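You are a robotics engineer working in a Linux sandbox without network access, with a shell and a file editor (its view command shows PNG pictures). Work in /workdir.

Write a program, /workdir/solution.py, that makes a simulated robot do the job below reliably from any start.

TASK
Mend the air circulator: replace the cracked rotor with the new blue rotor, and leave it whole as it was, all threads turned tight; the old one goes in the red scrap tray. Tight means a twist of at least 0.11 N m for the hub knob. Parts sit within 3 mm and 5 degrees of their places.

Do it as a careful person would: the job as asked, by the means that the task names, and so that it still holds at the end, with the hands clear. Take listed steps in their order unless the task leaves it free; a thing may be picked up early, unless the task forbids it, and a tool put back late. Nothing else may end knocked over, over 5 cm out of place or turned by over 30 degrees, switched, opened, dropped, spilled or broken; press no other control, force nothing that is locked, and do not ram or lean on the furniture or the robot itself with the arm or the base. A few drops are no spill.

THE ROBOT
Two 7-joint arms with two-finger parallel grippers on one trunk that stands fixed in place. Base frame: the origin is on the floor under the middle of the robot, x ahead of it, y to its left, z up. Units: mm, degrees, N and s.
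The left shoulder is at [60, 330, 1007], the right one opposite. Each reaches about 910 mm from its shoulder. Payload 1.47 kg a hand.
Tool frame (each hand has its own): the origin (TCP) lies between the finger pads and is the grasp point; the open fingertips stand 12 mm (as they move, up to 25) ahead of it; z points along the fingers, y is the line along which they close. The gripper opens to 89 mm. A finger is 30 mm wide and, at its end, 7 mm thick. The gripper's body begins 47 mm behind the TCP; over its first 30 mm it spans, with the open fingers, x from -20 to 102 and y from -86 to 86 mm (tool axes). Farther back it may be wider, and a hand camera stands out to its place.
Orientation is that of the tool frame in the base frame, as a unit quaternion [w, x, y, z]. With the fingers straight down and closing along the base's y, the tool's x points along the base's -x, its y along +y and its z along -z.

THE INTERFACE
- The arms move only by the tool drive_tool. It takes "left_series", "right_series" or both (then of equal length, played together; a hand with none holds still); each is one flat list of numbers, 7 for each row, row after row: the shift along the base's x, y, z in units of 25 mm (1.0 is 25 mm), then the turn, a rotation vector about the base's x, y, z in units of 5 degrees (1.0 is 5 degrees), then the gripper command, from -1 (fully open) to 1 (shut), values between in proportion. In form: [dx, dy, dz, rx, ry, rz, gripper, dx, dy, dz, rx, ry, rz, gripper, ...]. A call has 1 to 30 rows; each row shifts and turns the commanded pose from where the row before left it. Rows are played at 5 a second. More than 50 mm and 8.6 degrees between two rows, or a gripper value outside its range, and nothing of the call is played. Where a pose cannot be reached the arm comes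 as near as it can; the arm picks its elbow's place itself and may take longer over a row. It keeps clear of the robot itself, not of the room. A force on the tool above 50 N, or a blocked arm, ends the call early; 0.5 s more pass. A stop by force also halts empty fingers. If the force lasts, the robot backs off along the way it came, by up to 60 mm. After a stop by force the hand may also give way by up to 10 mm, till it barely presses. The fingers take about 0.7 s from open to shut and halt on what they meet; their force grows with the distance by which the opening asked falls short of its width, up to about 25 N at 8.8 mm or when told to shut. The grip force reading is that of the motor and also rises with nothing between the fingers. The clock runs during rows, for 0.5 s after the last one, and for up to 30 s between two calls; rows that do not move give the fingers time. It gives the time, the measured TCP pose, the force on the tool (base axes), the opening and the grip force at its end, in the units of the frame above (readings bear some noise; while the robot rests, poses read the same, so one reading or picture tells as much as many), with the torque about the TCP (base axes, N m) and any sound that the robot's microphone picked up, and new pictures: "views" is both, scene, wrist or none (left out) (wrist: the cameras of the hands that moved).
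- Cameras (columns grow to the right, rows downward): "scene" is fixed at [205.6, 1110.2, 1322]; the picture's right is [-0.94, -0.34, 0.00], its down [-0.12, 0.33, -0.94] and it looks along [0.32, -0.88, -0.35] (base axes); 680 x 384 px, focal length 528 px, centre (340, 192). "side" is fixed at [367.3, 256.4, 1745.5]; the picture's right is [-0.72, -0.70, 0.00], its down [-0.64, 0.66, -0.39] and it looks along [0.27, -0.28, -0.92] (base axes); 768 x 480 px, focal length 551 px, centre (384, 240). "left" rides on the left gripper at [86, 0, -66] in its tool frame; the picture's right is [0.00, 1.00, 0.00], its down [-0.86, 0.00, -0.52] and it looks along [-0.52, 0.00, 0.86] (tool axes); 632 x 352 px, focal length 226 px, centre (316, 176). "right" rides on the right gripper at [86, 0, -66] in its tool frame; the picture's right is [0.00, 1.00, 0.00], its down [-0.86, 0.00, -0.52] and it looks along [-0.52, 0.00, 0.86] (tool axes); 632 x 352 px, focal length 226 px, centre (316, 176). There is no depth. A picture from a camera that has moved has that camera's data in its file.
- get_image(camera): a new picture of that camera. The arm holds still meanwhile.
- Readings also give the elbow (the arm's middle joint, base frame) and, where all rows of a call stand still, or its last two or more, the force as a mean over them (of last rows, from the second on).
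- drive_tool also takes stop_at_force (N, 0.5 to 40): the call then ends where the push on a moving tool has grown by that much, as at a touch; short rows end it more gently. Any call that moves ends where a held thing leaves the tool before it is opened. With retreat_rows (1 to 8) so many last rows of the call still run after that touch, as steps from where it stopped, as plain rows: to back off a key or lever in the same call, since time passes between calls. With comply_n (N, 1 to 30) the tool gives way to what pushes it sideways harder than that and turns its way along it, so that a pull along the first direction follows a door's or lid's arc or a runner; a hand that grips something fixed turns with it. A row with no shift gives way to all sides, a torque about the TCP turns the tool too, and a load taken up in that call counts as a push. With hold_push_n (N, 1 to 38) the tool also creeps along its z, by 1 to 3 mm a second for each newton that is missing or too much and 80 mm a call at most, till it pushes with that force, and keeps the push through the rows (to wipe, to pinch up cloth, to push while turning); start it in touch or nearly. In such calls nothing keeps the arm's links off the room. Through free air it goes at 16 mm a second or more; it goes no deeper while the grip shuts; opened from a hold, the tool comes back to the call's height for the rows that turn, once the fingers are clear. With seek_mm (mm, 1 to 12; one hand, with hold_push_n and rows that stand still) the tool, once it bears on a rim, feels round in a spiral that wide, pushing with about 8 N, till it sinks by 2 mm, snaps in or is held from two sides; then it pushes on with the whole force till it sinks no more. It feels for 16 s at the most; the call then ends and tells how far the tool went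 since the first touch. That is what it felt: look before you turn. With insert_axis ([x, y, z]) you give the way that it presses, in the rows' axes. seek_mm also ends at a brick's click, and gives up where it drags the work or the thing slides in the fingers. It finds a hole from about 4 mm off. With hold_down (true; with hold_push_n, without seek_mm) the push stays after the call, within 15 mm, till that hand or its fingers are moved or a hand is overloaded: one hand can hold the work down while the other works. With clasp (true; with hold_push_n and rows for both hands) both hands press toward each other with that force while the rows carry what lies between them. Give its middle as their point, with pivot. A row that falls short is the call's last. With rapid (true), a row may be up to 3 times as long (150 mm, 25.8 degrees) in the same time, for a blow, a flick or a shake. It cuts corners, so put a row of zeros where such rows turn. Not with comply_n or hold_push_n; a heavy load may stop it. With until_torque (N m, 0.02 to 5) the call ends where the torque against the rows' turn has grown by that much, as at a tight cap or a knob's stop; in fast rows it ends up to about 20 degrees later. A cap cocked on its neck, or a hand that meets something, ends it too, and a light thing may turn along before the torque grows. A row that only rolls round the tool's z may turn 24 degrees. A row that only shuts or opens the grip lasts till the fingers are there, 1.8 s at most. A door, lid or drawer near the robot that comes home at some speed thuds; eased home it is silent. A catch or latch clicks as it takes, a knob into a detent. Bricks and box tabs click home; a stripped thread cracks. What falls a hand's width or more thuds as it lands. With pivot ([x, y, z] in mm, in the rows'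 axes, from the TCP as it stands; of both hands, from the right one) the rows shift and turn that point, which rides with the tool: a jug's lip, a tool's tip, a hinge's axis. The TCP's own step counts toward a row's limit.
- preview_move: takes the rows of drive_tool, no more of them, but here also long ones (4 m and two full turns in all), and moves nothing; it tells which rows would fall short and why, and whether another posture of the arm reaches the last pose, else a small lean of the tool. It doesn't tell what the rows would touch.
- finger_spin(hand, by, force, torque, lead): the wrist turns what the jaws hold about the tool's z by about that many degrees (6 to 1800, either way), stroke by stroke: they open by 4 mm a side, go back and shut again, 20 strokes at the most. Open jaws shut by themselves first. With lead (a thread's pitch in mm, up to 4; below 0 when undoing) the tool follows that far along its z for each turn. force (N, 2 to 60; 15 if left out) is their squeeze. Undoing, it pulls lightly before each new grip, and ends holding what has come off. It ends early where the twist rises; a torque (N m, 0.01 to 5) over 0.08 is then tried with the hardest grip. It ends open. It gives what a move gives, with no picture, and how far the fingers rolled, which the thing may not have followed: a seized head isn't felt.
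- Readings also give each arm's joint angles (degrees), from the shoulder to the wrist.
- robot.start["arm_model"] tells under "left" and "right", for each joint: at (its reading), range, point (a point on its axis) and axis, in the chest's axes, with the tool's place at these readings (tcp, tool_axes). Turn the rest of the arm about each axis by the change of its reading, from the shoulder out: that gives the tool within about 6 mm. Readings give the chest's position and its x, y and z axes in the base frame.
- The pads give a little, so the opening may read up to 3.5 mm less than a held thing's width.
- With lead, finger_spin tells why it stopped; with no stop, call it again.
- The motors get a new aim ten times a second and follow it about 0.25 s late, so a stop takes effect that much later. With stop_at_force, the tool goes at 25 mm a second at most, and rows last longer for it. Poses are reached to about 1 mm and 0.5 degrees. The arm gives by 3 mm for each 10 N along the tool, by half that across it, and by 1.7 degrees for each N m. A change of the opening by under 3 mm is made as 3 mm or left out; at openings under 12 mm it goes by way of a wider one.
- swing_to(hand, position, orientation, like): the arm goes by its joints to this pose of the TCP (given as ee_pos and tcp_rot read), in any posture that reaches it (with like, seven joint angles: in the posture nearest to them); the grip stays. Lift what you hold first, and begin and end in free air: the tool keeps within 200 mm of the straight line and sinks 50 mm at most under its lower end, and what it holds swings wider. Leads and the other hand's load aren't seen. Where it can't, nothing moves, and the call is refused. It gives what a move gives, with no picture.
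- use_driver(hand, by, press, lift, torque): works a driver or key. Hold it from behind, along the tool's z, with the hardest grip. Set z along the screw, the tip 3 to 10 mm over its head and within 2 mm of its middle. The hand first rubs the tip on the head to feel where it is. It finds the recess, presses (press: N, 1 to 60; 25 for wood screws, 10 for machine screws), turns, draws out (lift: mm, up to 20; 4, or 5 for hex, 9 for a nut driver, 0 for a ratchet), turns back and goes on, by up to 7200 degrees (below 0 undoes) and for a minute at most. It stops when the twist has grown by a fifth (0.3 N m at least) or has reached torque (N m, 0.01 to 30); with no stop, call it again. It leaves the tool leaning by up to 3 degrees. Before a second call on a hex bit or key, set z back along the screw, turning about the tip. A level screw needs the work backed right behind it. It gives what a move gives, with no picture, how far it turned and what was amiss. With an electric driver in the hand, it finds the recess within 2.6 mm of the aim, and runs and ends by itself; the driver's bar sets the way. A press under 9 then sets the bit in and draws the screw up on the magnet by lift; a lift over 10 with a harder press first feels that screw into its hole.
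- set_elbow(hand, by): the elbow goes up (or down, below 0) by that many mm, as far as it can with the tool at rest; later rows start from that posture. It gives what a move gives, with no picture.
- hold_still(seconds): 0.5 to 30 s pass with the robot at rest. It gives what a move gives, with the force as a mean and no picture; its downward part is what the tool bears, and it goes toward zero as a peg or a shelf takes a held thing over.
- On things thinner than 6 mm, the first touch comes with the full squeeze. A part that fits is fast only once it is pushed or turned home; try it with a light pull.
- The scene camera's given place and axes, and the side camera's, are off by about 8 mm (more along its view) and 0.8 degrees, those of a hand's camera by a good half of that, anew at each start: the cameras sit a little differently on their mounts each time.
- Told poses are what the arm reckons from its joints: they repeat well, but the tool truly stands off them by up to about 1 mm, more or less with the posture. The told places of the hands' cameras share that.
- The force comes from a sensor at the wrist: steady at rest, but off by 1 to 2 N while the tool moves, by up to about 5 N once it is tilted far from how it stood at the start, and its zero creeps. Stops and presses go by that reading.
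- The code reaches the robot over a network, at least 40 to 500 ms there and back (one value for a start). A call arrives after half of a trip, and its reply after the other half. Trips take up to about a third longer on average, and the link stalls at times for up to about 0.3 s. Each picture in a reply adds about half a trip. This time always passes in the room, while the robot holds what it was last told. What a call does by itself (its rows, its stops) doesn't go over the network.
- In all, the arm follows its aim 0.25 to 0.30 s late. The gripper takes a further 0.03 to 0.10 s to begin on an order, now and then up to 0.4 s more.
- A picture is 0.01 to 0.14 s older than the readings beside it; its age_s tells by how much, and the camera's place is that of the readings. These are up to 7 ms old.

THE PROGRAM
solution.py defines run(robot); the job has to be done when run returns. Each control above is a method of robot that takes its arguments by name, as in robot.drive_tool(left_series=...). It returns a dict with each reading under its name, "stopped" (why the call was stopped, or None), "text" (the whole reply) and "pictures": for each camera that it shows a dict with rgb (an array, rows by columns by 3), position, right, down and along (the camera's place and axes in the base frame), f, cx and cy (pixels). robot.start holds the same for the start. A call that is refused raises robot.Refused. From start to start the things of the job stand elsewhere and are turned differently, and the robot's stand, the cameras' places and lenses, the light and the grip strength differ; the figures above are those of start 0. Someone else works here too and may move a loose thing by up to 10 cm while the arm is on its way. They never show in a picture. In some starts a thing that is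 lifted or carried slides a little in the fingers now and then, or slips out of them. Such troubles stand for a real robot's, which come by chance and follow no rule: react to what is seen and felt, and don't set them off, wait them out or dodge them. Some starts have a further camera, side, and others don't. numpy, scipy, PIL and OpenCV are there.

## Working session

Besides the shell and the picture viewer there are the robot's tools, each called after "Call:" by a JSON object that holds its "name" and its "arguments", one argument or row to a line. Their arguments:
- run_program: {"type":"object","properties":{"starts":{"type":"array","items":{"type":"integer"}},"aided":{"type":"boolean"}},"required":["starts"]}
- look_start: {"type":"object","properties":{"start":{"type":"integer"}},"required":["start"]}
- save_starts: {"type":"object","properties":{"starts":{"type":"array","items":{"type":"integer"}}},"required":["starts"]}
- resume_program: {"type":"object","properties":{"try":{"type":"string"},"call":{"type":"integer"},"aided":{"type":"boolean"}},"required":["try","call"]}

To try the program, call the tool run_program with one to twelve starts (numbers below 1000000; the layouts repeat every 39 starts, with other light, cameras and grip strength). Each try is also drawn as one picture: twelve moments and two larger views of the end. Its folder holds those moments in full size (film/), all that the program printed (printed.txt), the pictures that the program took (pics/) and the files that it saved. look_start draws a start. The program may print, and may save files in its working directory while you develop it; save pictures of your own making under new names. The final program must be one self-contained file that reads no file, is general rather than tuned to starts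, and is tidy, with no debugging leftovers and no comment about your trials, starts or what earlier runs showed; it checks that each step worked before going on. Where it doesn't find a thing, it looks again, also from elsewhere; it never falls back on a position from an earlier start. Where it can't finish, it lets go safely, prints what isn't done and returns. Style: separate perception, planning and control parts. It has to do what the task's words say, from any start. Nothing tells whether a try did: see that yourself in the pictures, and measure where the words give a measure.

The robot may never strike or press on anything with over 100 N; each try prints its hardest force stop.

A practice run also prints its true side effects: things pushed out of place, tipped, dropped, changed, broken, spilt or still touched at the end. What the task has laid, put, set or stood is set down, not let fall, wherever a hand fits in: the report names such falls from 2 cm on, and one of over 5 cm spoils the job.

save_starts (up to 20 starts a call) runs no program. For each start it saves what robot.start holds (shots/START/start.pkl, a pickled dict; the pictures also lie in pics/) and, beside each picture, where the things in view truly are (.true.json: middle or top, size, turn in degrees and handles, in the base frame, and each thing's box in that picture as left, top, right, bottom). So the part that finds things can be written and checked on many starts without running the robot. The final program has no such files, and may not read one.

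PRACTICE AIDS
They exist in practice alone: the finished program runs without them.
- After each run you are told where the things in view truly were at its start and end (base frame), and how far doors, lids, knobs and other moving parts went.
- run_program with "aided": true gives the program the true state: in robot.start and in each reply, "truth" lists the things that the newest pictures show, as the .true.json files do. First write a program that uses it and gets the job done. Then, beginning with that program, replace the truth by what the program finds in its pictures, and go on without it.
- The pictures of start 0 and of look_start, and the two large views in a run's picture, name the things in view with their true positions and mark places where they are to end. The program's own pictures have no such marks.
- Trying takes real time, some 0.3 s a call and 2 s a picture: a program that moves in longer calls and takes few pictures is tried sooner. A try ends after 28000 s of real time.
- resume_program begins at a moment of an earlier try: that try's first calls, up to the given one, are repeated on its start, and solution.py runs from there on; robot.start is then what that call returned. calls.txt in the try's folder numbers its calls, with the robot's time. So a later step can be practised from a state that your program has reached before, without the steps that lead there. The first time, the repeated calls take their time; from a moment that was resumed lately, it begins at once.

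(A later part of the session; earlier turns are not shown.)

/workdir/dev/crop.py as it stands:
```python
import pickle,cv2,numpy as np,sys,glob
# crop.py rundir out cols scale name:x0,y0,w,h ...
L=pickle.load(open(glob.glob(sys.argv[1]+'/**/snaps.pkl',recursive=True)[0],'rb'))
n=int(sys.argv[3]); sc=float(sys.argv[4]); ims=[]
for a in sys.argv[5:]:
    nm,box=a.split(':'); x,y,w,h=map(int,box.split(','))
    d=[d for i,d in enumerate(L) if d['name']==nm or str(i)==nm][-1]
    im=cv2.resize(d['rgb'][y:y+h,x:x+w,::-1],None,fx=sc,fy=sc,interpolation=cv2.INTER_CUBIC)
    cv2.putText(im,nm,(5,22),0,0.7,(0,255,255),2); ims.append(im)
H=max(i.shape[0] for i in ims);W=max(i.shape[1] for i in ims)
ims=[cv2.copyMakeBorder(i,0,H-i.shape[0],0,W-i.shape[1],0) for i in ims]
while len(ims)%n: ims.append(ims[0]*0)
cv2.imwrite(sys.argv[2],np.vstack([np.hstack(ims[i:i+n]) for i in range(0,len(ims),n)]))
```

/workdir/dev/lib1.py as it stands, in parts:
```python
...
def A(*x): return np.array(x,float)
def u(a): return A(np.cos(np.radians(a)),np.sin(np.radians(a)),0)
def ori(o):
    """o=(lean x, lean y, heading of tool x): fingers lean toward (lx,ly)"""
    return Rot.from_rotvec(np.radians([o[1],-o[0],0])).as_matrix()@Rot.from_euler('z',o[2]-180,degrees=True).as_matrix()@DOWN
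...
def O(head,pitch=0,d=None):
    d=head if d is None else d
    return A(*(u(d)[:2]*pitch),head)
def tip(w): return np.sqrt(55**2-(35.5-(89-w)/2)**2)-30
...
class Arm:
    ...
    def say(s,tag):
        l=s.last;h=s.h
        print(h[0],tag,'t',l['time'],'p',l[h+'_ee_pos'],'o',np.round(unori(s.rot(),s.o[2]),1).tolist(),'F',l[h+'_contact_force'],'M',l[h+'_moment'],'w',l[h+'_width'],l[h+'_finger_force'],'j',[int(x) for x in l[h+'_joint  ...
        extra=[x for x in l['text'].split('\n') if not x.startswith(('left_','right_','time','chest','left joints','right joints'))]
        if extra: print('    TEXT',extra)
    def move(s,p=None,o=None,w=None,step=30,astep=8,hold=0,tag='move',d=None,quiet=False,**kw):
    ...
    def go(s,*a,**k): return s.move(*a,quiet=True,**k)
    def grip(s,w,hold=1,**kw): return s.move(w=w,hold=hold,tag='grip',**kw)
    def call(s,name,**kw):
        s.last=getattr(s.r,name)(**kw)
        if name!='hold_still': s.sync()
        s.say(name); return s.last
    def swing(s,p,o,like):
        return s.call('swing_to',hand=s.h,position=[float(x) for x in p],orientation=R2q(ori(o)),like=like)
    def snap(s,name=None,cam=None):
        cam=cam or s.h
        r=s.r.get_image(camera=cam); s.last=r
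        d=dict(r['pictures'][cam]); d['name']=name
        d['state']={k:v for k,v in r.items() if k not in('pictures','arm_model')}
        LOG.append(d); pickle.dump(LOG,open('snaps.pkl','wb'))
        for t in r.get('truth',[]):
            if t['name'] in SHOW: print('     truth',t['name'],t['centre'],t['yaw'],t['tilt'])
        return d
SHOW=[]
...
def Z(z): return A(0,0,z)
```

View /workdir/dev/a.png

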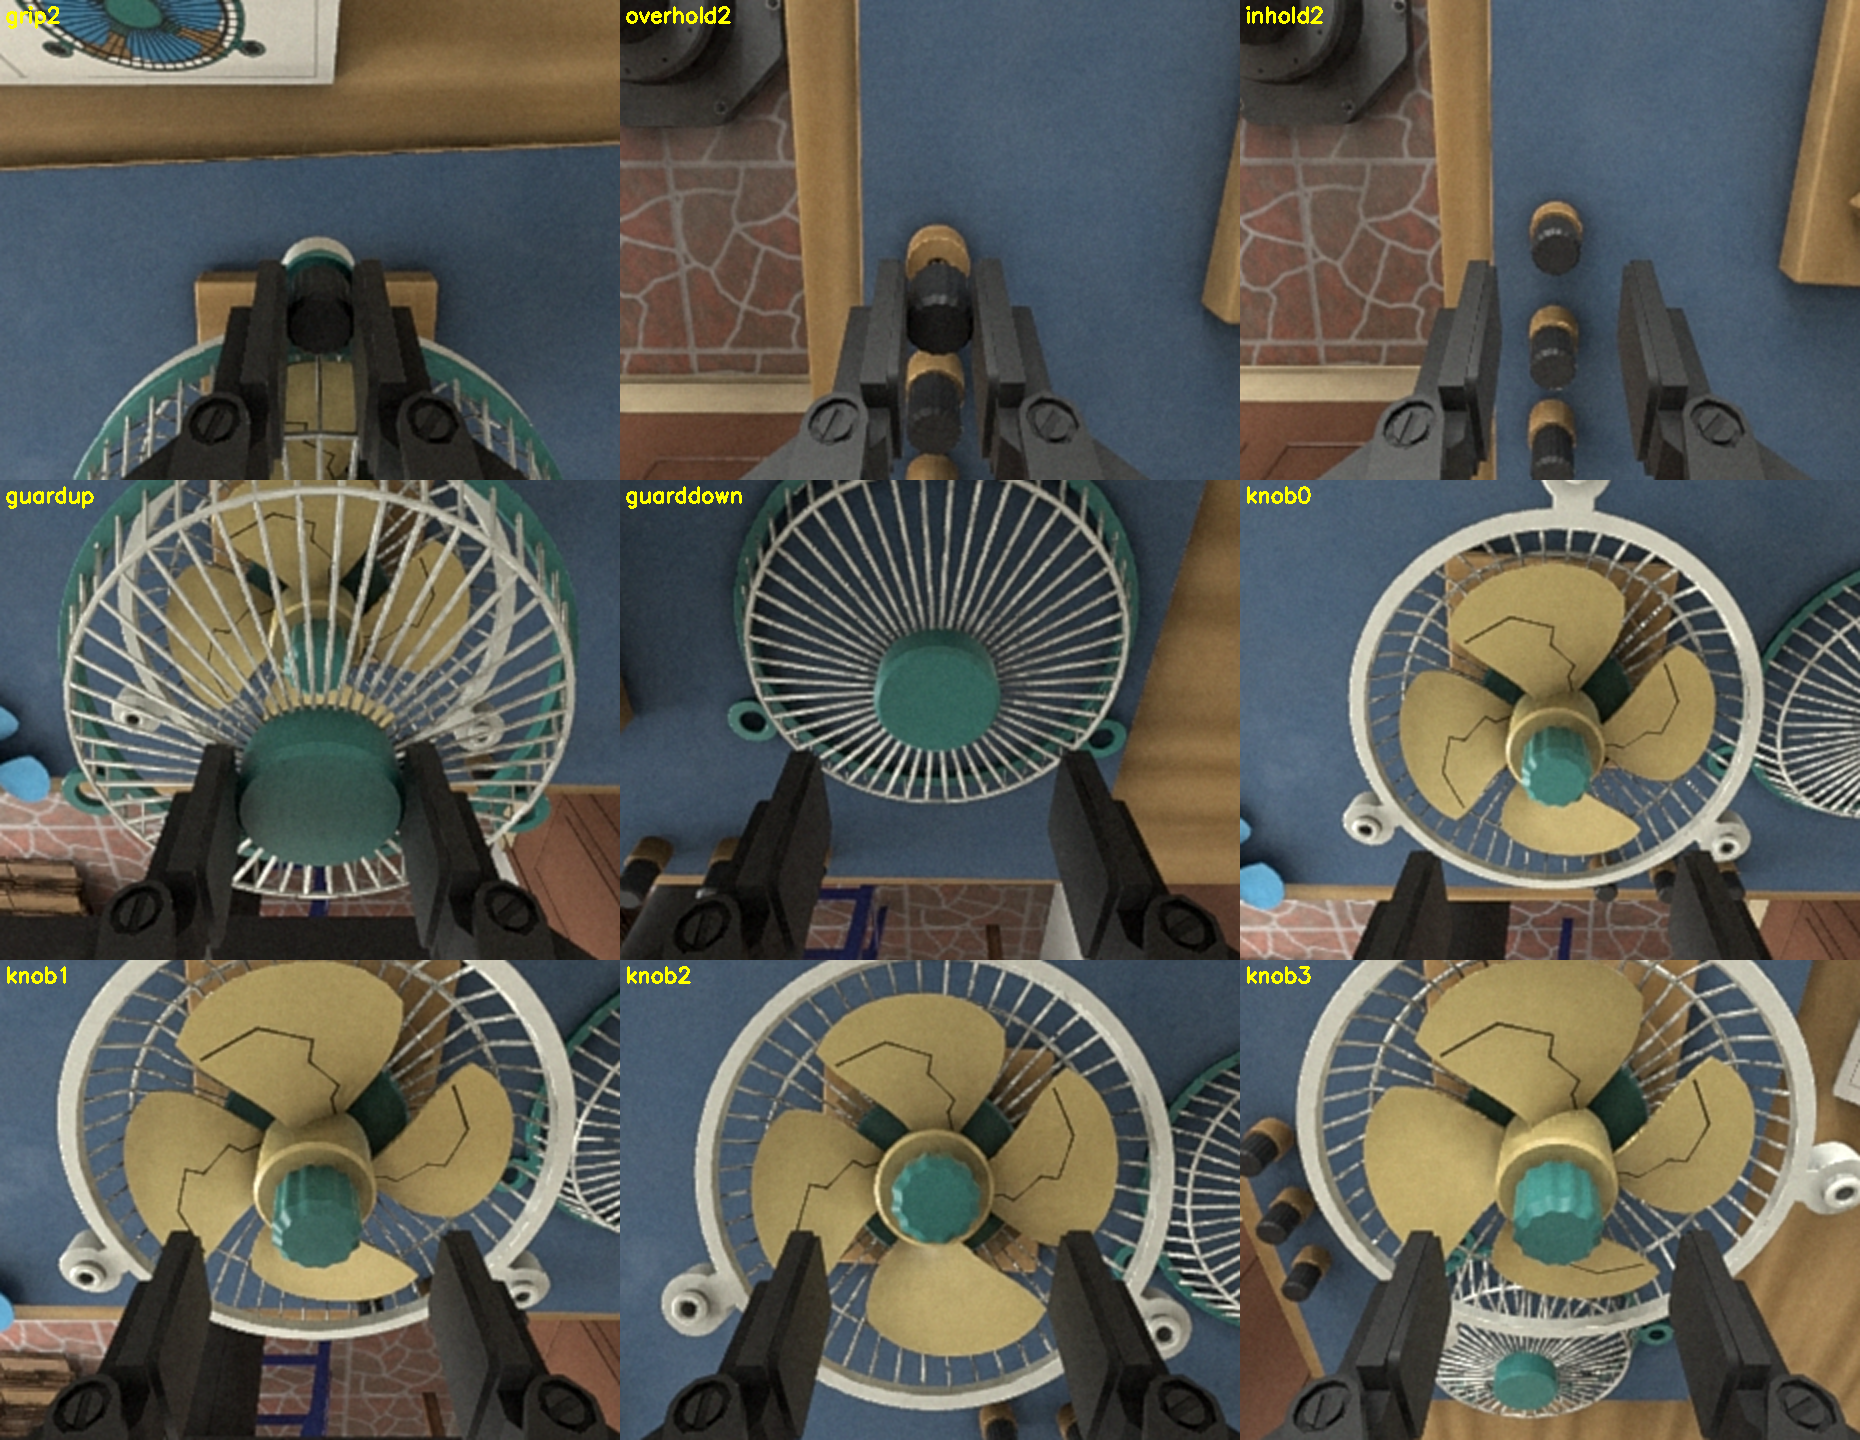

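```bash
cd /workdir; grep -v truth runs/006_start0/printed.txt | sed -n '15,30p' | cut -c1-200 | grep -v TEXT; python3 - <<'E'
s=open('dev/lib1.py').read()
s=s.replace("l['stopped'] or '')","'STOP' if l['stopped'] else '')").replace("if extra: print('    TEXT',extra)","if extra: print('    TEXT',[x.replace(\"the force on the tool changed by as much as was asked; the commanded pose now lies on the row's line, as far along as the tool got\",'touch') for x in extra])")
s=s.replace("""        for t in r.get('truth',[]):
            if t['name'] in SHOW: print('     truth',t['name'],t['centre'],t['yaw'],t['tilt'])""","""        x=[(t['name'],t['centre'],t['yaw'],t['tilt']) for t in r.get('truth',[]) if t['name'] in SHOW]
        if x: print('     truth',name,x)""")
open('dev/lib1.py','w').write(s)
E
cat > dev/exp1.py <<'E'
def run(robot):
    L=Arm(robot,'left');R=Arm(robot,'right')
    SHOW[:]=['hub knob','cracked rotor','circulator motor']
    R.go(C+Z(930),O(0),w=44)
    R.move(C+Z(867+tip(28)),hold=2,stop_at_force=5); R.grip(0); R.snap('kg')
    for i in range(6):
        R.move(o=R.o+A(0,0,4),hold=2,tag='turn')
    R.snap('kt')
    r=R.call('finger_spin',hand='right',by=-720,force=15,lead=-1); print({k:v for k,v in r.items() if not k.startswith(('left','right','chest')) and k not in('text','truth','pictures')}); R.snap('k1')
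E
cat dev/lib1.py dev/exp1.py > solution.py
```

```text
r move t 49.6 p [500.6, -268.3, 807.6] o [0.0, 0.0, 89.9] F [0.1, 0.1, -0.2] M [-0.02, 0.02, 0.0] w 18.9 24.9 j [4, 10, 3, 133, -1, 36, -81] 
r move t 51.9 p [501.0, -268.3, 800.7] o [0.0, 0.0, 89.9] F [-0.2, 0.4, 0.0] M [-0.03, 0.03, 0.0] w 18.9 24.7 j [4, 11, 3, 133, -1, 34, -81] stopped in row 7 (right hand): the force on the tool change
  tip at [ 501.         -267.3         756.20227277]
r grip t 53.3 p [501.0, -268.3, 800.7] o [0.0, 0.0, 89.9] F [0.1, 0.1, 0.0] M [-0.02, 0.03, 0.0] w 33.6 0.2 j [4, 11, 3, 133, -1, 34, -81] 
r move t 63.2 p [769.3, -184.3, 885.7] o [17.9, -0.9, -2.8] F [0.1, 0.0, 0.1] M [0.01, 0.03, 0.02] w 33.6 0.0 j [15, 43, -4, 74, -2, 45, 17] 
r grip t 64.6 p [769.3, -184.0, 886.2] o [17.9, -1.1, -3.4] F [0.2, 0.3, 0.8] M [0.02, 0.05, 0.01] w 18.9 24.2 j [16, 43, -4, 74, -2, 45, 17] 
r move t 67.5 p [769.8, -184.9, 906.4] o [17.9, -1.1, -3.4] F [0.2, 0.3, -0.1] M [-0.03, 0.05, 0.0] w 18.9 25.2 j [16, 41, -4, 72, -2, 48, 17] 
r move t 74.7 p [500.3, -223.1, 808.1] o [-0.1, 18.0, 90.2] F [0.3, 0.1, -0.3] M [0.01, 0.03, 0.04] w 19.2 24.8 j [-3, 11, 11, 133, 27, 36, -104] 
r move t 76.9 p [500.4, -223.5, 800.7] o [-0.1, 18.0, 90.1] F [0.6, -0.2, 0.0] M [-0.02, 0.07, 0.05] w 19.2 24.6 j [-3, 12, 11, 133, 27, 35, -105] stopped in row 6 (right hand): the force on the tool 
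  tip at [ 500.4        -218.77527747  755.42574863]
r grip t 78.2 p [500.4, -223.5, 800.7] o [-0.1, 18.0, 90.1] F [0.7, 0.1, 0.0] M [-0.01, 0.09, 0.05] w 33.6 0.1 j [-3, 12, 11, 133, 27, 35, -105] 
r move t 87.8 p [670.7, -178.0, 918.9] o [0.3, 0.2, 0.2] F [0.3, 0.1, -0.1] M [-0.01, 0.05, 0.0] w 61.5 0.1 j [11, 33, 3, 78, -1, 67, 14] 
r grip t 89.4 p [671.0, -178.0, 919.2] o [-0.0, 0.1, 0.2] F [0.8, 0.4, 0.1] M [-0.06, 0.07, 0.0] w 45.9 25.0 j [11, 33, 3, 77, -1, 68, 14] 
```

Call:
{"name": "resume_program", "arguments": {
  "try": "runs/006_start0",
  "call": 73,
  "aided": true
}}

```text
start 0: the program ran to its end; ended at 196 s after 13 calls; force stops 0; side effects: none; picture: runs/007_start0/film.png
truly, at the start (base frame, mm): circulator motor middle [685.0, -179.0, 807.0], turned -93.0 degrees; new blue rotor middle [508.0, 117.0, 757.0], turned 53.0 degrees; wire guard middle [685.0, -179.0, 878.0], turned -93.0 degrees; hub knob middle [671.0, -178.0, 873.0], turned -93.0 degrees; guard peg middle [774.0, -184.0, 858.0], turned -93.0 degrees; guard peg middle [624.0, -85.0, 858.0], turned -93.0 degrees; guard peg middle [613.0, -265.0, 858.0], turned -93.0 degrees; cracked rotor middle [671.0, -178.0, 847.0], turned -93.0 degrees; scrap top [715.0, 263.0, 746.0], turned -91.0 degrees
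truly, at the end (base frame, mm): circulator motor middle [685.0, -179.0, 807.0], turned -93.0 degrees; new blue rotor middle [508.0, 117.0, 757.0], turned 53.0 degrees; wire guard middle [663.0, -395.0, 770.0], turned -94.0 degrees; hub knob middle [671.0, -178.0, 876.0], turned -72.0 degrees; guard peg middle [500.0, -218.0, 760.0], turned -2.0 degrees; guard peg middle [499.0, -268.0, 760.0], turned 58.0 degrees; guard peg middle [499.0, -318.0, 760.0], turned -60.0 degrees; cracked rotor middle [671.0, -177.0, 847.0], turned -94.0 degrees; scrap top [715.0, 263.0, 746.0], turned -91.0 degrees; blue job board middle [638.0, -70.0, 743.0], turned -91.0 degrees; circulator leaflet middle [946.0, 7.0, 863.0], turned -93.0 degrees; red scrap tray middle [715.0, 263.0, 758.0], turned -91.0 degrees
r move t 121.3 p [670.5, -177.1, 892.5] o [0.1, 0.0, 0.2] F [0.1, 0.1, 0.1] M [-0.01, 0.03, 0.01] w 44.1 0.0 j [12, 34, 1, 80, -1, 64, 14] 
r grip t 122.9 p [670.7, -177.8, 892.6] o [0.1, -0.1, 0.2] F [0.0, -1.7, 0.3] M [-0.06, 0.05, 0.01] w 27.9 25.1 j [12, 34, 1, 80, -1, 64, 14] 
     truth kg [('circulator motor', [685.0, -179.0, 807.0], -94.0, 0), ('hub knob', [671.0, -178.0, 873.0], -94.0, 0), ('cracked rotor', [671.0, -177.0, 847.0], -94.0, 0)]
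r turn t 124.5 p [670.7, -177.8, 892.7] o [0.1, 0.1, 3.7] F [0.0, -0.6, 0.0] M [0.1, 0.04, -0.15] w 27.9 24.6 j [12, 34, 2, 80, -1, 64, 11] 
r turn t 125.9 p [670.7, -177.9, 892.7] o [0.1, 0.5, 7.6] F [0.1, -0.4, -0.1] M [0.1, 0.04, -0.1] w 27.9 25.4 j [11, 34, 3, 80, -1, 64, 7] 
r turn t 127.2 p [670.7, -177.8, 892.7] o [0.2, 0.1, 11.8] F [0.2, -0.4, 0.0] M [0.01, 0.04, -0.14] w 27.9 24.9 j [11, 34, 3, 80, -2, 64, 3] 
r turn t 128.6 p [670.6, -177.8, 892.7] o [0.1, 0.1, 15.6] F [0.2, 0.0, -0.1] M [0.03, 0.06, -0.11] w 27.9 25.0 j [10, 34, 4, 80, -2, 64, 0] 
r turn t 130.0 p [670.6, -177.8, 892.7] o [0.2, 0.2, 20.0] F [0.3, 0.2, -0.2] M [0.0, 0.08, -0.08] w 27.9 24.5 j [10, 34, 5, 80, -3, 64, -4] 
r turn t 131.3 p [670.6, -177.7, 892.7] o [0.2, 0.2, 24.0] F [0.1, 0.1, -0.1] M [0.02, 0.04, -0.04] w 27.9 24.8 j [9, 34, 6, 80, -3, 64, -8] 
     truth kt [('circulator motor', [685.0, -179.0, 807.0], -93.0, 0), ('hub knob', [671.0, -178.0, 873.0], -71.0, 0), ('cracked rotor', [671.0, -177.0, 847.0], -94.0, 0)]
r finger_spin t 195.3 p [671.1, -177.8, 896.8] o [-0.3, 1.2, 24.2] F [0.3, 0.0, 0.1] M [0.0, 0.05, 0.01] w 42.0 0.0 j [9, 34, 5, 80, -2, 65, -9] 
    TEXT ['fingers rolled: -720.0', 'strokes: 6']
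{'stopped': None, 'time': 195.3, 'fingers rolled': -720.0, 'strokes': 6}
     truth k1 [('circulator motor', [685.0, -179.0, 807.0], -93.0, 0), ('hub knob', [671.0, -178.0, 876.0], -72.0, 0), ('cracked rotor', [671.0, -177.0, 847.0], -94.0, 0)]
```

```bash
cd /workdir; tail -2 runs/007_start0/calls.txt; cat > dev/exp1.py <<'E'
def run(robot):
    L=Arm(robot,'left');R=Arm(robot,'right')
    SHOW[:]=['hub knob','cracked rotor','new blue rotor']
    r=R.call('finger_spin',hand='right',by=-1800,force=15,lead=-1.5); R.snap('k1')
    if r['right_finger_force']<5:
        R.grip(0)
    R.g=1
    R.move(d=[0,0,5],step=2,stop_at_force=5,hold=2); R.snap('k2')
    if R.last['stopped']: return
    R.move(d=[0,0,25],step=5,hold=2); R.snap('k3')
    R.go(d=[0,0,40]); R.go([600,-20,950],O(90))
    R2=O(90,50,-90)
    L.swing([500,250,1000],O(0),[-10,0,0,100,0,80,0])
    L.go(A(600,200,900)-ori(O(-90,-20))@A(86,0,-66),O(-90,-20))
    L.go(A(600,150,880)-ori(O(90,75,-90))@A(86,0,-66)+A(0,60,0),O(90,0)) if 0 else None
    R.go([600,-20,800]); R.move(d=[0,0,-40],step=3,stop_at_force=3,hold=2); R.grip(50); R.go(d=[0,0,40]); R.snap('knobdown'); R.go([600,-20,950],O(0))
    R.go(C+Z(915)); R.snap('old1'); R.go(C+Z(915)-u(0)*25,O(0,25)); R.snap('old2'); R.go(C+Z(915),O(0),w=56)
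    R.move(C+Z(840+tip(40)),step=2,stop_at_force=3,hold=2); R.snap('old3')
E
cat dev/lib1.py dev/exp1.py > solution.py
```

```text
85 195.3 s finger_spin
86 195.5 s get_image
```

```bash
cd /workdir; sed -i '/R2=O(90,50/d; /L.swing/d; /L.go(A/d' dev/exp1.py; cat dev/lib1.py dev/exp1.py > solution.py
```

```text
(no output)
```

Call:
{"name": "resume_program", "arguments": {
  "try": "runs/007_start0",
  "call": 86,
  "aided": true
}}

```text
start 0: the program ran to its end; ended at 300 s after 22 calls; force stops 1, the hardest at 50 N; side effects: none; picture: runs/008_start0/film.png
truly, at the start (base frame, mm): circulator motor middle [685.0, -179.0, 807.0], turned -93.0 degrees; new blue rotor middle [508.0, 117.0, 757.0], turned 53.0 degrees; wire guard middle [685.0, -179.0, 878.0], turned -93.0 degrees; hub knob middle [671.0, -178.0, 873.0], turned -93.0 degrees; guard peg middle [774.0, -184.0, 858.0], turned -93.0 degrees; guard peg middle [624.0, -85.0, 858.0], turned -93.0 degrees; guard peg middle [613.0, -265.0, 858.0], turned -93.0 degrees; cracked rotor middle [671.0, -178.0, 847.0], turned -93.0 degrees; scrap top [715.0, 263.0, 746.0], turned -91.0 degrees
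truly, at the end (base frame, mm): circulator motor middle [595.0, -35.0, 807.0], turned 164.0 degrees; new blue rotor middle [508.0, 117.0, 757.0], turned 53.0 degrees; wire guard middle [663.0, -395.0, 770.0], turned -94.0 degrees; hub knob middle [599.0, -22.0, 879.0], turned -16.0 degrees; guard peg middle [500.0, -218.0, 760.0], turned -2.0 degrees; guard peg middle [499.0, -268.0, 760.0], turned 58.0 degrees; guard peg middle [499.0, -318.0, 760.0], turned -60.0 degrees; cracked rotor middle [599.0, -22.0, 847.0], turned 164.0 degrees; scrap top [715.0, 263.0, 746.0], turned -91.0 degrees; blue job board middle [638.0, -70.0, 743.0], turned -91.0 degrees; circulator leaflet middle [946.0, 7.0, 863.0], turned -93.0 degrees; red scrap tray middle [715.0, 263.0, 758.0], turned -91.0 degrees
rip t 265.8 p [669.9, -178.2, 900.5] o [-0.3, 0.9, 184.8] F [0.4, 0.0, -0.1] M [0.01, 0.09, 0.02] w 27.3 25.0 j [-10, 39, 33, 79, -21, 68, -159] 
r move t 267.2 p [669.9, -178.2, 900.5] o [-0.3, 0.9, 184.8] F [0.4, 0.0, -0.3] M [0.02, 0.11, 0.02] w 27.3 24.4 j [-10, 39, 33, 79, -21, 68, -159] STOP
    TEXT ['stopped in row 4 (right hand): touch']
     truth k2 [('new blue rotor', [508.0, 117.0, 757.0], 53.0, 0), ('hub knob', [671.0, -178.0, 879.0], 81.0, 0), ('cracked rotor', [671.0, -177.0, 847.0], -94.0, 0)]
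r move t 270.6 p [670.0, -177.8, 925.7] o [-0.7, 0.9, 184.8] F [0.1, 0.0, -17.7] M [0.02, 0.07, 0.01] w 27.3 24.9 j [-9, 38, 34, 76, -20, 72, -159] 
     truth k3 [('new blue rotor', [508.0, 117.0, 757.0], 53.0, 0), ('hub knob', [670.0, -177.0, 904.0], 80.0, 0), ('cracked rotor', [670.0, -177.0, 872.0], -93.0, 0)]
r move t 277.0 p [598.4, -18.4, 897.6] o [-0.3, -0.2, 89.8] F [-3.6, -1.9, -10.9] M [0.06, 0.06, 0.02] w 27.3 24.8 j [14, 35, 20, 82, -12, 65, -52] STOP
    TEXT ['stops so far: 1, the hardest at 50 N', 'stopped in row 5 (right hand): the force on the tool passed its limit at 50 N (the readings are from after the stop); the commanded pose is now the measured one']
r move t 278.1 p [598.2, -18.4, 897.6] o [-0.2, 0.0, 89.8] F [0.0, 0.6, -13.1] M [0.07, 0.02, 0.02] w 27.3 25.1 j [14, 34, 20, 82, -12, 65, -52] STOP
    TEXT ['stops so far: 1, the hardest at 50 N', 'stopped in row 2 (right hand): touch']
r grip t 280.8 p [597.7, -18.8, 894.5] o [-0.2, 0.0, 89.8] F [0.3, 0.1, -0.1] M [0.0, 0.05, 0.02] w 50.4 0.1 j [14, 34, 20, 82, -12, 64, -52] 
    TEXT ['stops so far: 1, the hardest at 50 N']
     truth knobdown [('new blue rotor', [508.0, 117.0, 757.0], 53.0, 0), ('hub knob', [599.0, -22.0, 879.0], -16.0, 0), ('cracked rotor', [599.0, -22.0, 847.0], 164.0, 0)]
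     truth old1 [('new blue rotor', [508.0, 117.0, 757.0], 53.0, 0), ('hub knob', [599.0, -22.0, 879.0], -16.0, 0), ('cracked rotor', [599.0, -22.0, 847.0], 164.0, 0)]
     truth old2 [('new blue rotor', [508.0, 117.0, 757.0], 53.0, 0), ('hub knob', [599.0, -22.0, 879.0], -16.0, 0), ('cracked rotor', [599.0, -22.0, 847.0], 164.0, 0)]
r move t 299.3 p [670.1, -177.3, 859.1] o [0.1, -0.1, 0.2] F [0.4, 0.2, -0.2] M [-0.01, 0.07, 0.01] w 55.5 0.1 j [12, 36, 2, 83, -2, 59, 15] 
    TEXT ['stops so far: 1, the hardest at 50 N']
     truth old3 [('new blue rotor', [508.0, 117.0, 757.0], 53.0, 0), ('hub knob', [599.0, -22.0, 879.0], -16.0, 0), ('cracked rotor', [599.0, -22.0, 847.0], 164.0, 0)]
```

```bash
cd /workdir; R=$(ls -d runs/* | tail -1); echo $R; tail -1 $R/calls.txt; python3 dev/crop.py $R dev/a.png 3 2 k1:160,80,310,240 k3:160,80,310,240 knobdown:160,80,310,240 old1:160,80,310,240 old2:160,60,310,240 old3:160,80,310,240
```

```text
runs/008_start0
108 299.5 s get_image
```

View /workdir/dev/a.png

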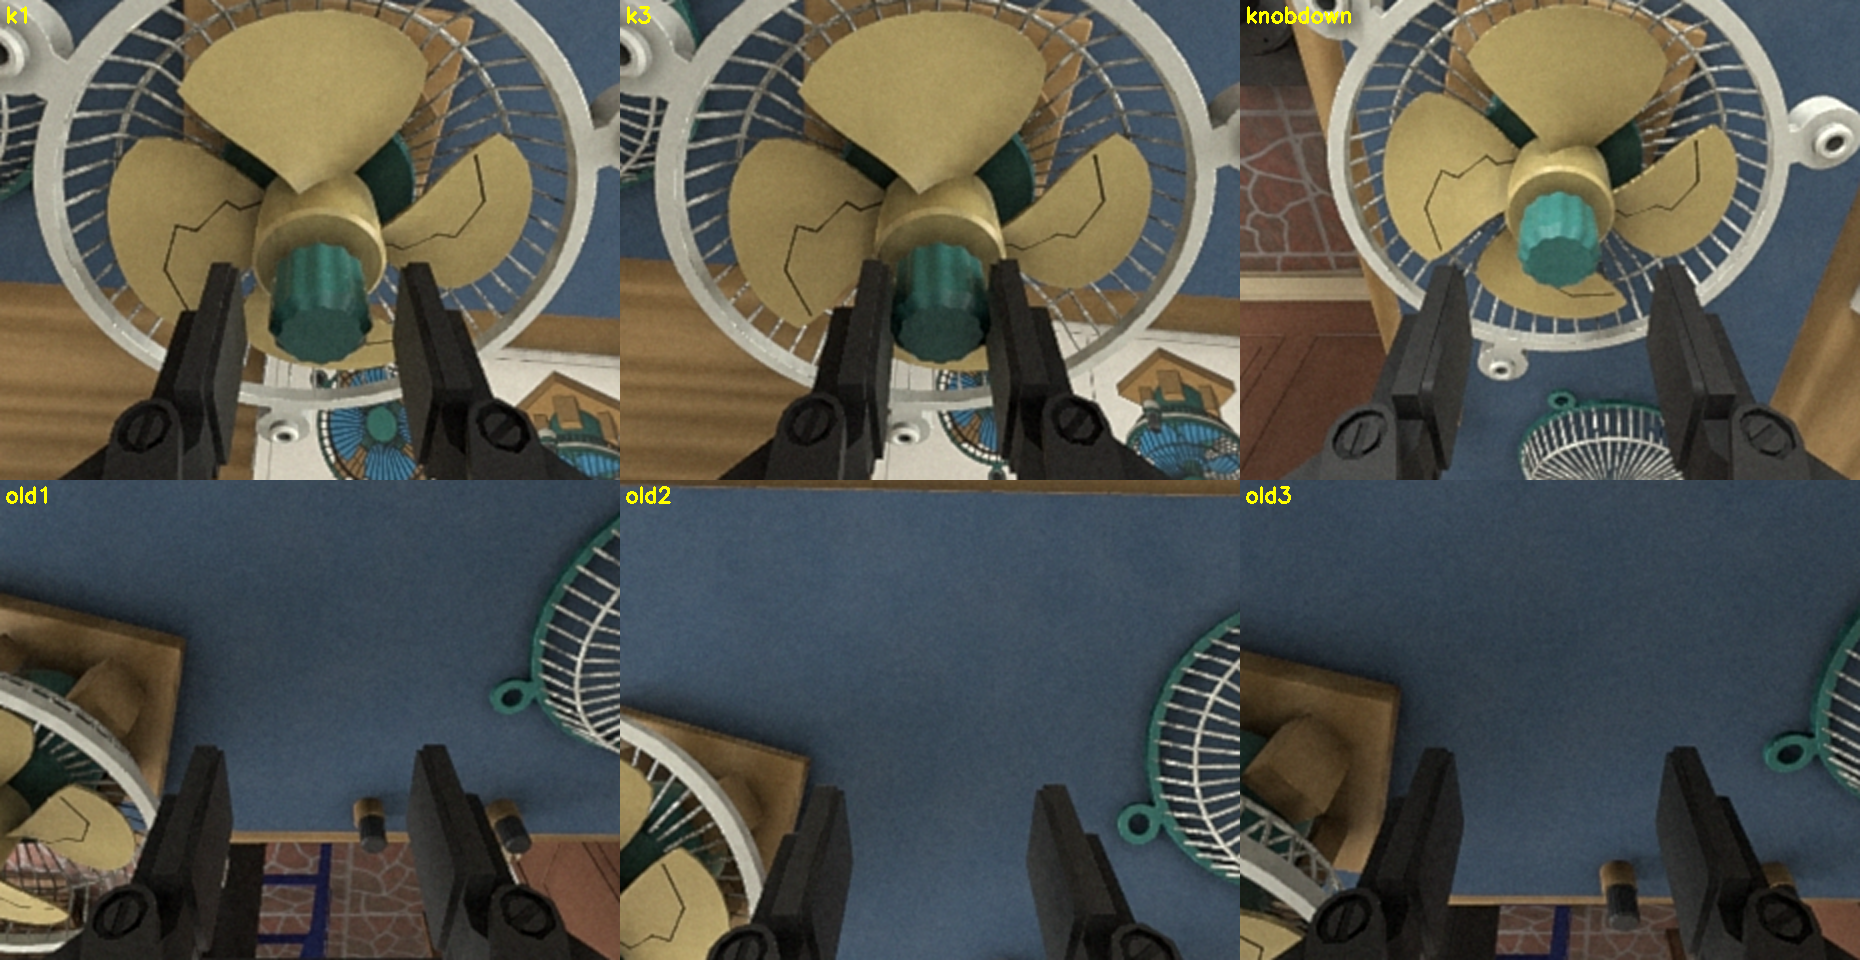

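```bash
cd /workdir; head -5 runs/008_start0/printed.txt; sed -n 85,92p runs/008_start0/calls.txt
```

```text
r finger_spin t 264.1 p [669.9, -178.2, 900.5] o [-0.3, 0.9, 184.8] F [0.3, 0.1, -0.3] M [0.0, 0.06, 0.01] w 42.3 0.1 j [-10, 39, 33, 79, -21, 68, -159] 
    TEXT ['fingers rolled: -880.0', 'strokes: 6']
     truth k1 [('new blue rotor', [508.0, 117.0, 757.0], 53.0, 0), ('hub knob', [671.0, -178.0, 879.0], 81.0, 0), ('cracked rotor', [671.0, -177.0, 847.0], -94.0, 0)]
r grip t 265.8 p [669.9, -178.2, 900.5] o [-0.3, 0.9, 184.8] F [0.4, 0.0, -0.1] M [0.01, 0.09, 0.02] w 27.3 25.0 j [-10, 39, 33, 79, -21, 68, -159] 
r move t 267.2 p [669.9, -178.2, 900.5] o [-0.3, 0.9, 184.8] F [0.4, 0.0, -0.3] M [0.02, 0.11, 0.02] w 27.3 24.4 j [-10, 39, 33, 79, -21, 68, -159] STOP
85 195.3 s finger_spin
86 195.5 s get_image
87 264.1 s finger_spin
88 264.3 s get_image
89 265.8 s drive_tool
90 267.2 s drive_tool
91 267.4 s get_image
92 270.6 s drive_tool
```

```bash
cd /workdir; cat > dev/exp1.py <<'E'
def run(robot):
    L=Arm(robot,'left');R=Arm(robot,'right')
    SHOW[:]=['hub knob','cracked rotor']
    for i in range(5):
        r=R.call('finger_spin',hand='right',by=-1800,force=15,lead=-1.5); R.snap('k1')
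        if r['right_finger_force']>5: break
    else: return
    R.g=1
    if R.move(d=[0,0,8],step=2,stop_at_force=5,hold=2)['stopped']: return
    R.snap('k2')
    R.move(d=[0,0,25],step=5,hold=2); R.snap('k3')
    R.go(d=[0,0,20]); R.go([600,-20,950],O(90))
    R.go([600,-20,800]); R.move(d=[0,0,-40],step=3,stop_at_force=3,hold=2); R.grip(50); R.go(d=[0,0,40]); R.snap('knobdown'); R.go([600,-20,950],O(0))
    R.go(C+Z(915)); R.snap('old1'); R.go(C+Z(915)-u(0)*25,O(0,25)); R.snap('old2'); R.go(C+Z(915),O(0),w=56)
    R.move(C+Z(840+tip(40)),step=2,stop_at_force=3,hold=2); R.snap('old3')
E
cat dev/lib1.py dev/exp1.py > solution.py
```

```text
(no output)
```

Call:
{"name": "resume_program", "arguments": {
  "try": "runs/008_start0",
  "call": 88,
  "aided": true
}}

```text
start 0: the program ran to its end; ended at 355 s after 21 calls; force stops 0; side effects: wf worn is still touched; picture: runs/009_start0/film.png
truly, at the start (base frame, mm): circulator motor middle [685.0, -179.0, 807.0], turned -93.0 degrees; new blue rotor middle [508.0, 117.0, 757.0], turned 53.0 degrees; wire guard middle [685.0, -179.0, 878.0], turned -93.0 degrees; hub knob middle [671.0, -178.0, 873.0], turned -93.0 degrees; guard peg middle [774.0, -184.0, 858.0], turned -93.0 degrees; guard peg middle [624.0, -85.0, 858.0], turned -93.0 degrees; guard peg middle [613.0, -265.0, 858.0], turned -93.0 degrees; cracked rotor middle [671.0, -178.0, 847.0], turned -93.0 degrees; scrap top [715.0, 263.0, 746.0], turned -91.0 degrees
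truly, at the end (base frame, mm): circulator motor middle [685.0, -179.0, 807.0], turned -93.0 degrees; new blue rotor middle [508.0, 117.0, 757.0], turned 53.0 degrees; wire guard middle [663.0, -395.0, 770.0], turned -94.0 degrees; hub knob middle [601.0, -19.0, 753.0], turned -15.0 degrees; guard peg middle [500.0, -218.0, 760.0], turned -2.0 degrees; guard peg middle [499.0, -268.0, 760.0], turned 58.0 degrees; guard peg middle [499.0, -318.0, 760.0], turned -60.0 degrees; cracked rotor middle [671.0, -177.0, 847.0], turned -93.0 degrees; scrap top [715.0, 263.0, 746.0], turned -91.0 degrees; blue job board middle [638.0, -70.0, 743.0], turned -91.0 degrees; circulator leaflet middle [946.0, 7.0, 863.0], turned -93.0 degrees; red scrap tray middle [715.0, 263.0, 758.0], turned -91.0 degrees
r finger_spin t 323.1 p [671.0, -178.4, 909.1] o [-0.2, 0.2, 185.2] F [0.4, 0.2, -0.4] M [-0.01, 0.09, 0.01] w 27.3 25.1 j [-9, 38, 33, 78, -21, 69, -159] STOP
    TEXT ['fingers rolled: -720.0', 'strokes: 5', 'stopped: it has come off its thread and is still held']
     truth k1 [('hub knob', [671.0, -179.0, 886.0], 80.0, 2), ('cracked rotor', [670.0, -177.0, 847.0], -94.0, 0)]
r move t 325.4 p [671.0, -178.5, 916.7] o [-0.2, 0.2, 185.2] F [0.3, -0.1, -0.3] M [0.02, 0.06, 0.0] w 27.3 25.4 j [-9, 38, 33, 77, -21, 70, -159] 
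     truth k2 [('hub knob', [671.0, -179.0, 894.0], 80.0, 2), ('cracked rotor', [670.0, -177.0, 847.0], -94.0, 0)]
r move t 327.9 p [670.6, -178.1, 942.4] o [-0.2, 0.2, 185.2] F [0.3, 0.1, -0.4] M [0.0, 0.06, 0.0] w 27.3 24.8 j [-9, 37, 34, 74, -20, 74, -160] 
     truth k3 [('hub knob', [671.0, -178.0, 920.0], 80.0, 2), ('cracked rotor', [670.0, -177.0, 847.0], -94.0, 0)]
r move t 337.0 p [600.2, -19.2, 776.1] o [-0.1, 0.1, 90.3] F [0.4, 0.2, -0.1] M [0.0, 0.06, 0.01] w 27.3 24.9 j [15, 44, 17, 87, -16, 50, -51] STOP
    TEXT ['stopped in row 11 (right hand): touch']
r grip t 338.4 p [600.1, -19.3, 776.1] o [-0.1, 0.1, 90.3] F [0.2, 0.1, -0.1] M [0.0, 0.05, 0.01] w 49.5 0.1 j [15, 44, 17, 87, -16, 50, -51] 
     truth knobdown [('hub knob', [601.0, -19.0, 753.0], -15.0, 0), ('cracked rotor', [670.0, -177.0, 847.0], -94.0, 0)]
     truth old1 [('hub knob', [601.0, -19.0, 753.0], -15.0, 0), ('cracked rotor', [670.0, -177.0, 847.0], -94.0, 0)]
     truth old2 [('hub knob', [601.0, -19.0, 753.0], -15.0, 0), ('cracked rotor', [670.0, -177.0, 847.0], -94.0, 0)]
r move t 354.6 p [671.3, -179.3, 871.4] o [-0.0, -0.3, -0.1] F [0.1, -0.1, 0.2] M [0.02, 0.06, 0.02] w 55.5 0.4 j [13, 36, 0, 82, 0, 61, 14] STOP
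    TEXT ['stopped in row 25 (right hand): touch']
     truth old3 [('hub knob', [601.0, -19.0, 753.0], -15.0, 0), ('cracked rotor', [671.0, -177.0, 847.0], -93.0, 1)]
```

```bash
cd /workdir; R=$(ls -d runs/* | tail -1); echo $R; head -8 $R/printed.txt; tail -1 $R/calls.txt; python3 dev/crop.py $R dev/a.png 3 2 k1:160,80,310,240 k3:160,80,310,240 knobdown:160,80,310,240 old1:160,80,310,240 old2:160,60,310,240 old3:160,80,310,240
```

```text
runs/009_start0
r finger_spin t 323.1 p [671.0, -178.4, 909.1] o [-0.2, 0.2, 185.2] F [0.4, 0.2, -0.4] M [-0.01, 0.09, 0.01] w 27.3 25.1 j [-9, 38, 33, 78, -21, 69, -159] STOP
    TEXT ['fingers rolled: -720.0', 'strokes: 5', 'stopped: it has come off its thread and is still held']
     truth k1 [('hub knob', [671.0, -179.0, 886.0], 80.0, 2), ('cracked rotor', [670.0, -177.0, 847.0], -94.0, 0)]
r move t 325.4 p [671.0, -178.5, 916.7] o [-0.2, 0.2, 185.2] F [0.3, -0.1, -0.3] M [0.02, 0.06, 0.0] w 27.3 25.4 j [-9, 38, 33, 77, -21, 70, -159] 
     truth k2 [('hub knob', [671.0, -179.0, 894.0], 80.0, 2), ('cracked rotor', [670.0, -177.0, 847.0], -94.0, 0)]
r move t 327.9 p [670.6, -178.1, 942.4] o [-0.2, 0.2, 185.2] F [0.3, 0.1, -0.4] M [0.0, 0.06, 0.0] w 27.3 24.8 j [-9, 37, 34, 74, -20, 74, -160] 
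     truth k3 [('hub knob', [671.0, -178.0, 920.0], 80.0, 2), ('cracked rotor', [670.0, -177.0, 847.0], -94.0, 0)]
r move t 337.0 p [600.2, -19.2, 776.1] o [-0.1, 0.1, 90.3] F [0.4, 0.2, -0.1] M [0.0, 0.06, 0.01] w 27.3 24.9 j [15, 44, 17, 87, -16, 50, -51] STOP
109 354.8 s get_image
```

View /workdir/dev/a.png

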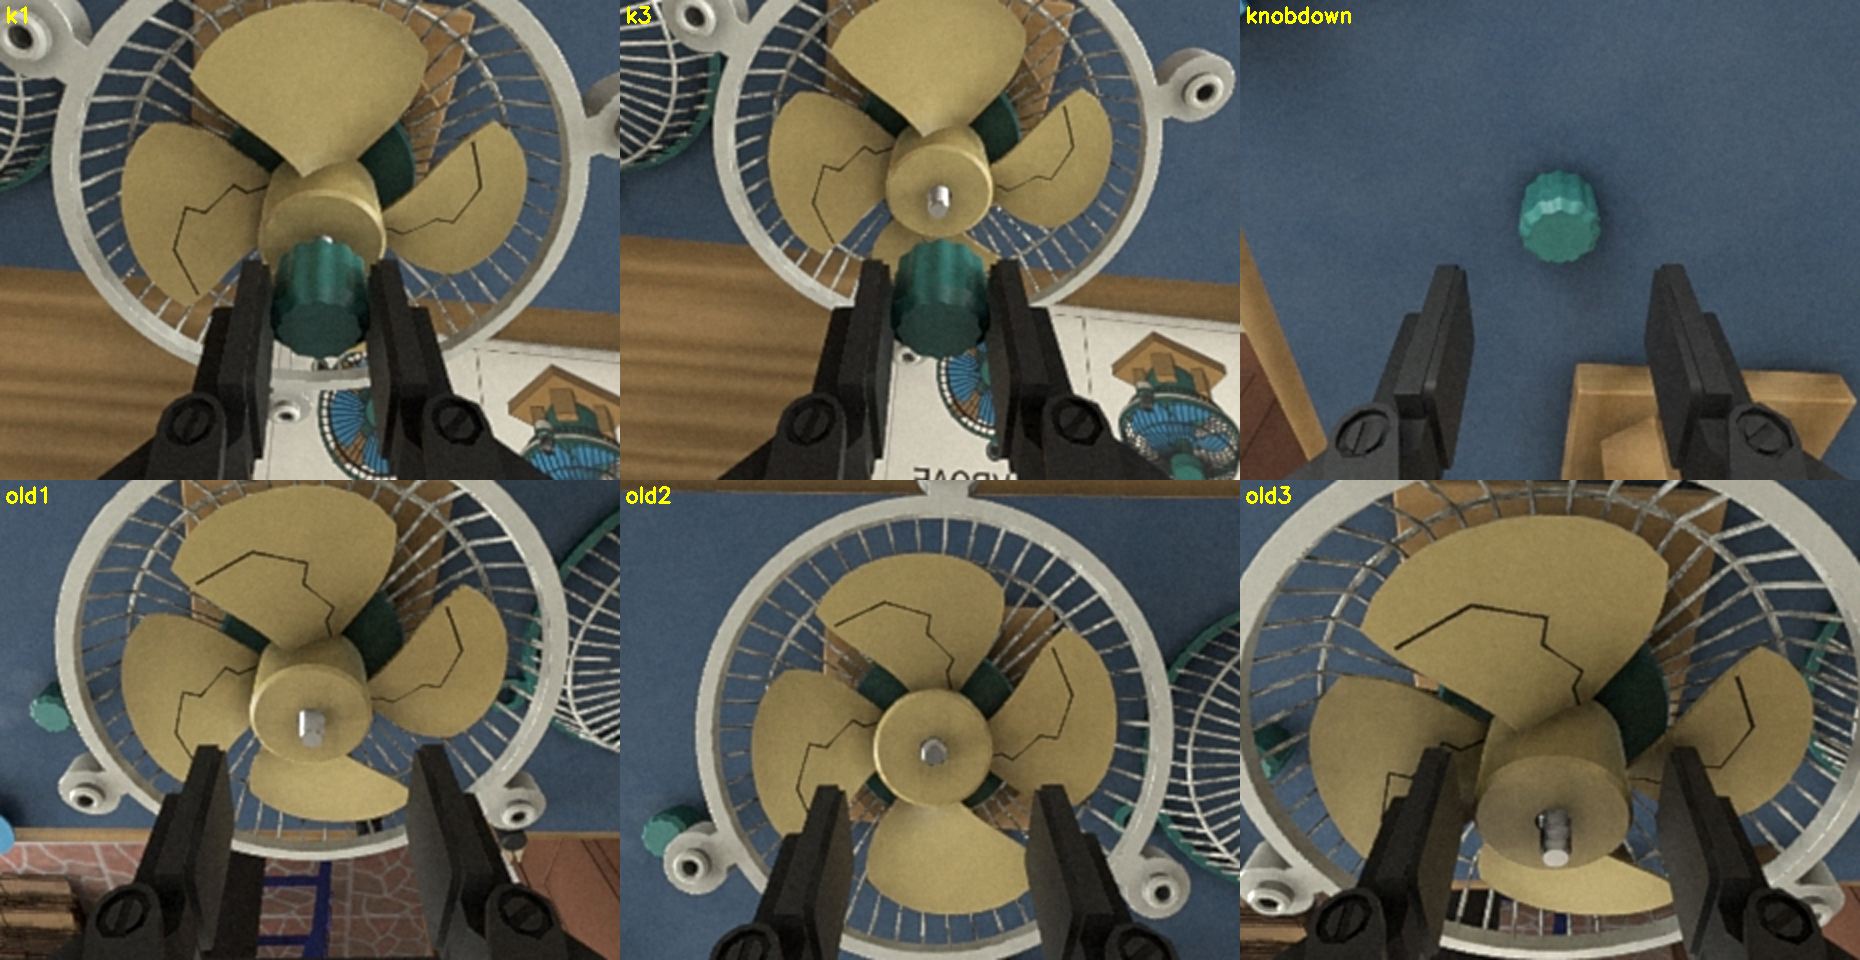

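```bash
cd /workdir; cat > dev/exp1.py <<'E'
def run(robot):
    L=Arm(robot,'left');R=Arm(robot,'right')
    SHOW[:]=['cracked rotor']
    R.move(C+Z(852.5+tip(42)),O(0),hold=2); R.grip(0)
    if R.move(d=[0,0,48],step=4,stop_at_force=7,hold=2)['stopped']: return
    R.snap('oldup'); R.go(d=[0,0,20])
    P=A(690,70,0)
    R.go(P+Z(945),O(30,10));R.go(P+Z(945),O(30,0)); R.go(P+Z(800)); R.move(d=[0,0,-25],step=3,stop_at_force=3,hold=2); R.grip(60); R.go(d=[0,0,40]); R.snap('olddown'); R.go(P+Z(900))
    R.go(C+Z(930),O(0)); R.snap('shaft1'); R.go(C+Z(915)-u(0)*25,O(0,25)); R.snap('shaft2');R.go(C+Z(915),O(90,0)); R.snap('shaft3')
    SHOW[:]=['new blue rotor']
    N=A(508,117,0)
    R.go(N+Z(930),O(53+90-90)); R.go(N+Z(820)); R.snap('new1'); R.move(N+Z(762.5+tip(42)),step=4,stop_at_force=3,hold=2); R.grip(0); R.snap('newgrip')
    R.move(d=[0,0,20],step=5,hold=2); R.go(N+Z(940)); R.go(C+Z(940),O(-3.5)); R.move(C+Z(877+20.5+tip(42)),hold=2); R.snap('newover')
    R.move(d=[0,0,-50],step=2,stop_at_force=5,hold=2); R.snap('newon')
E
cat dev/lib1.py dev/exp1.py > solution.py
```

```text
(no output)
```

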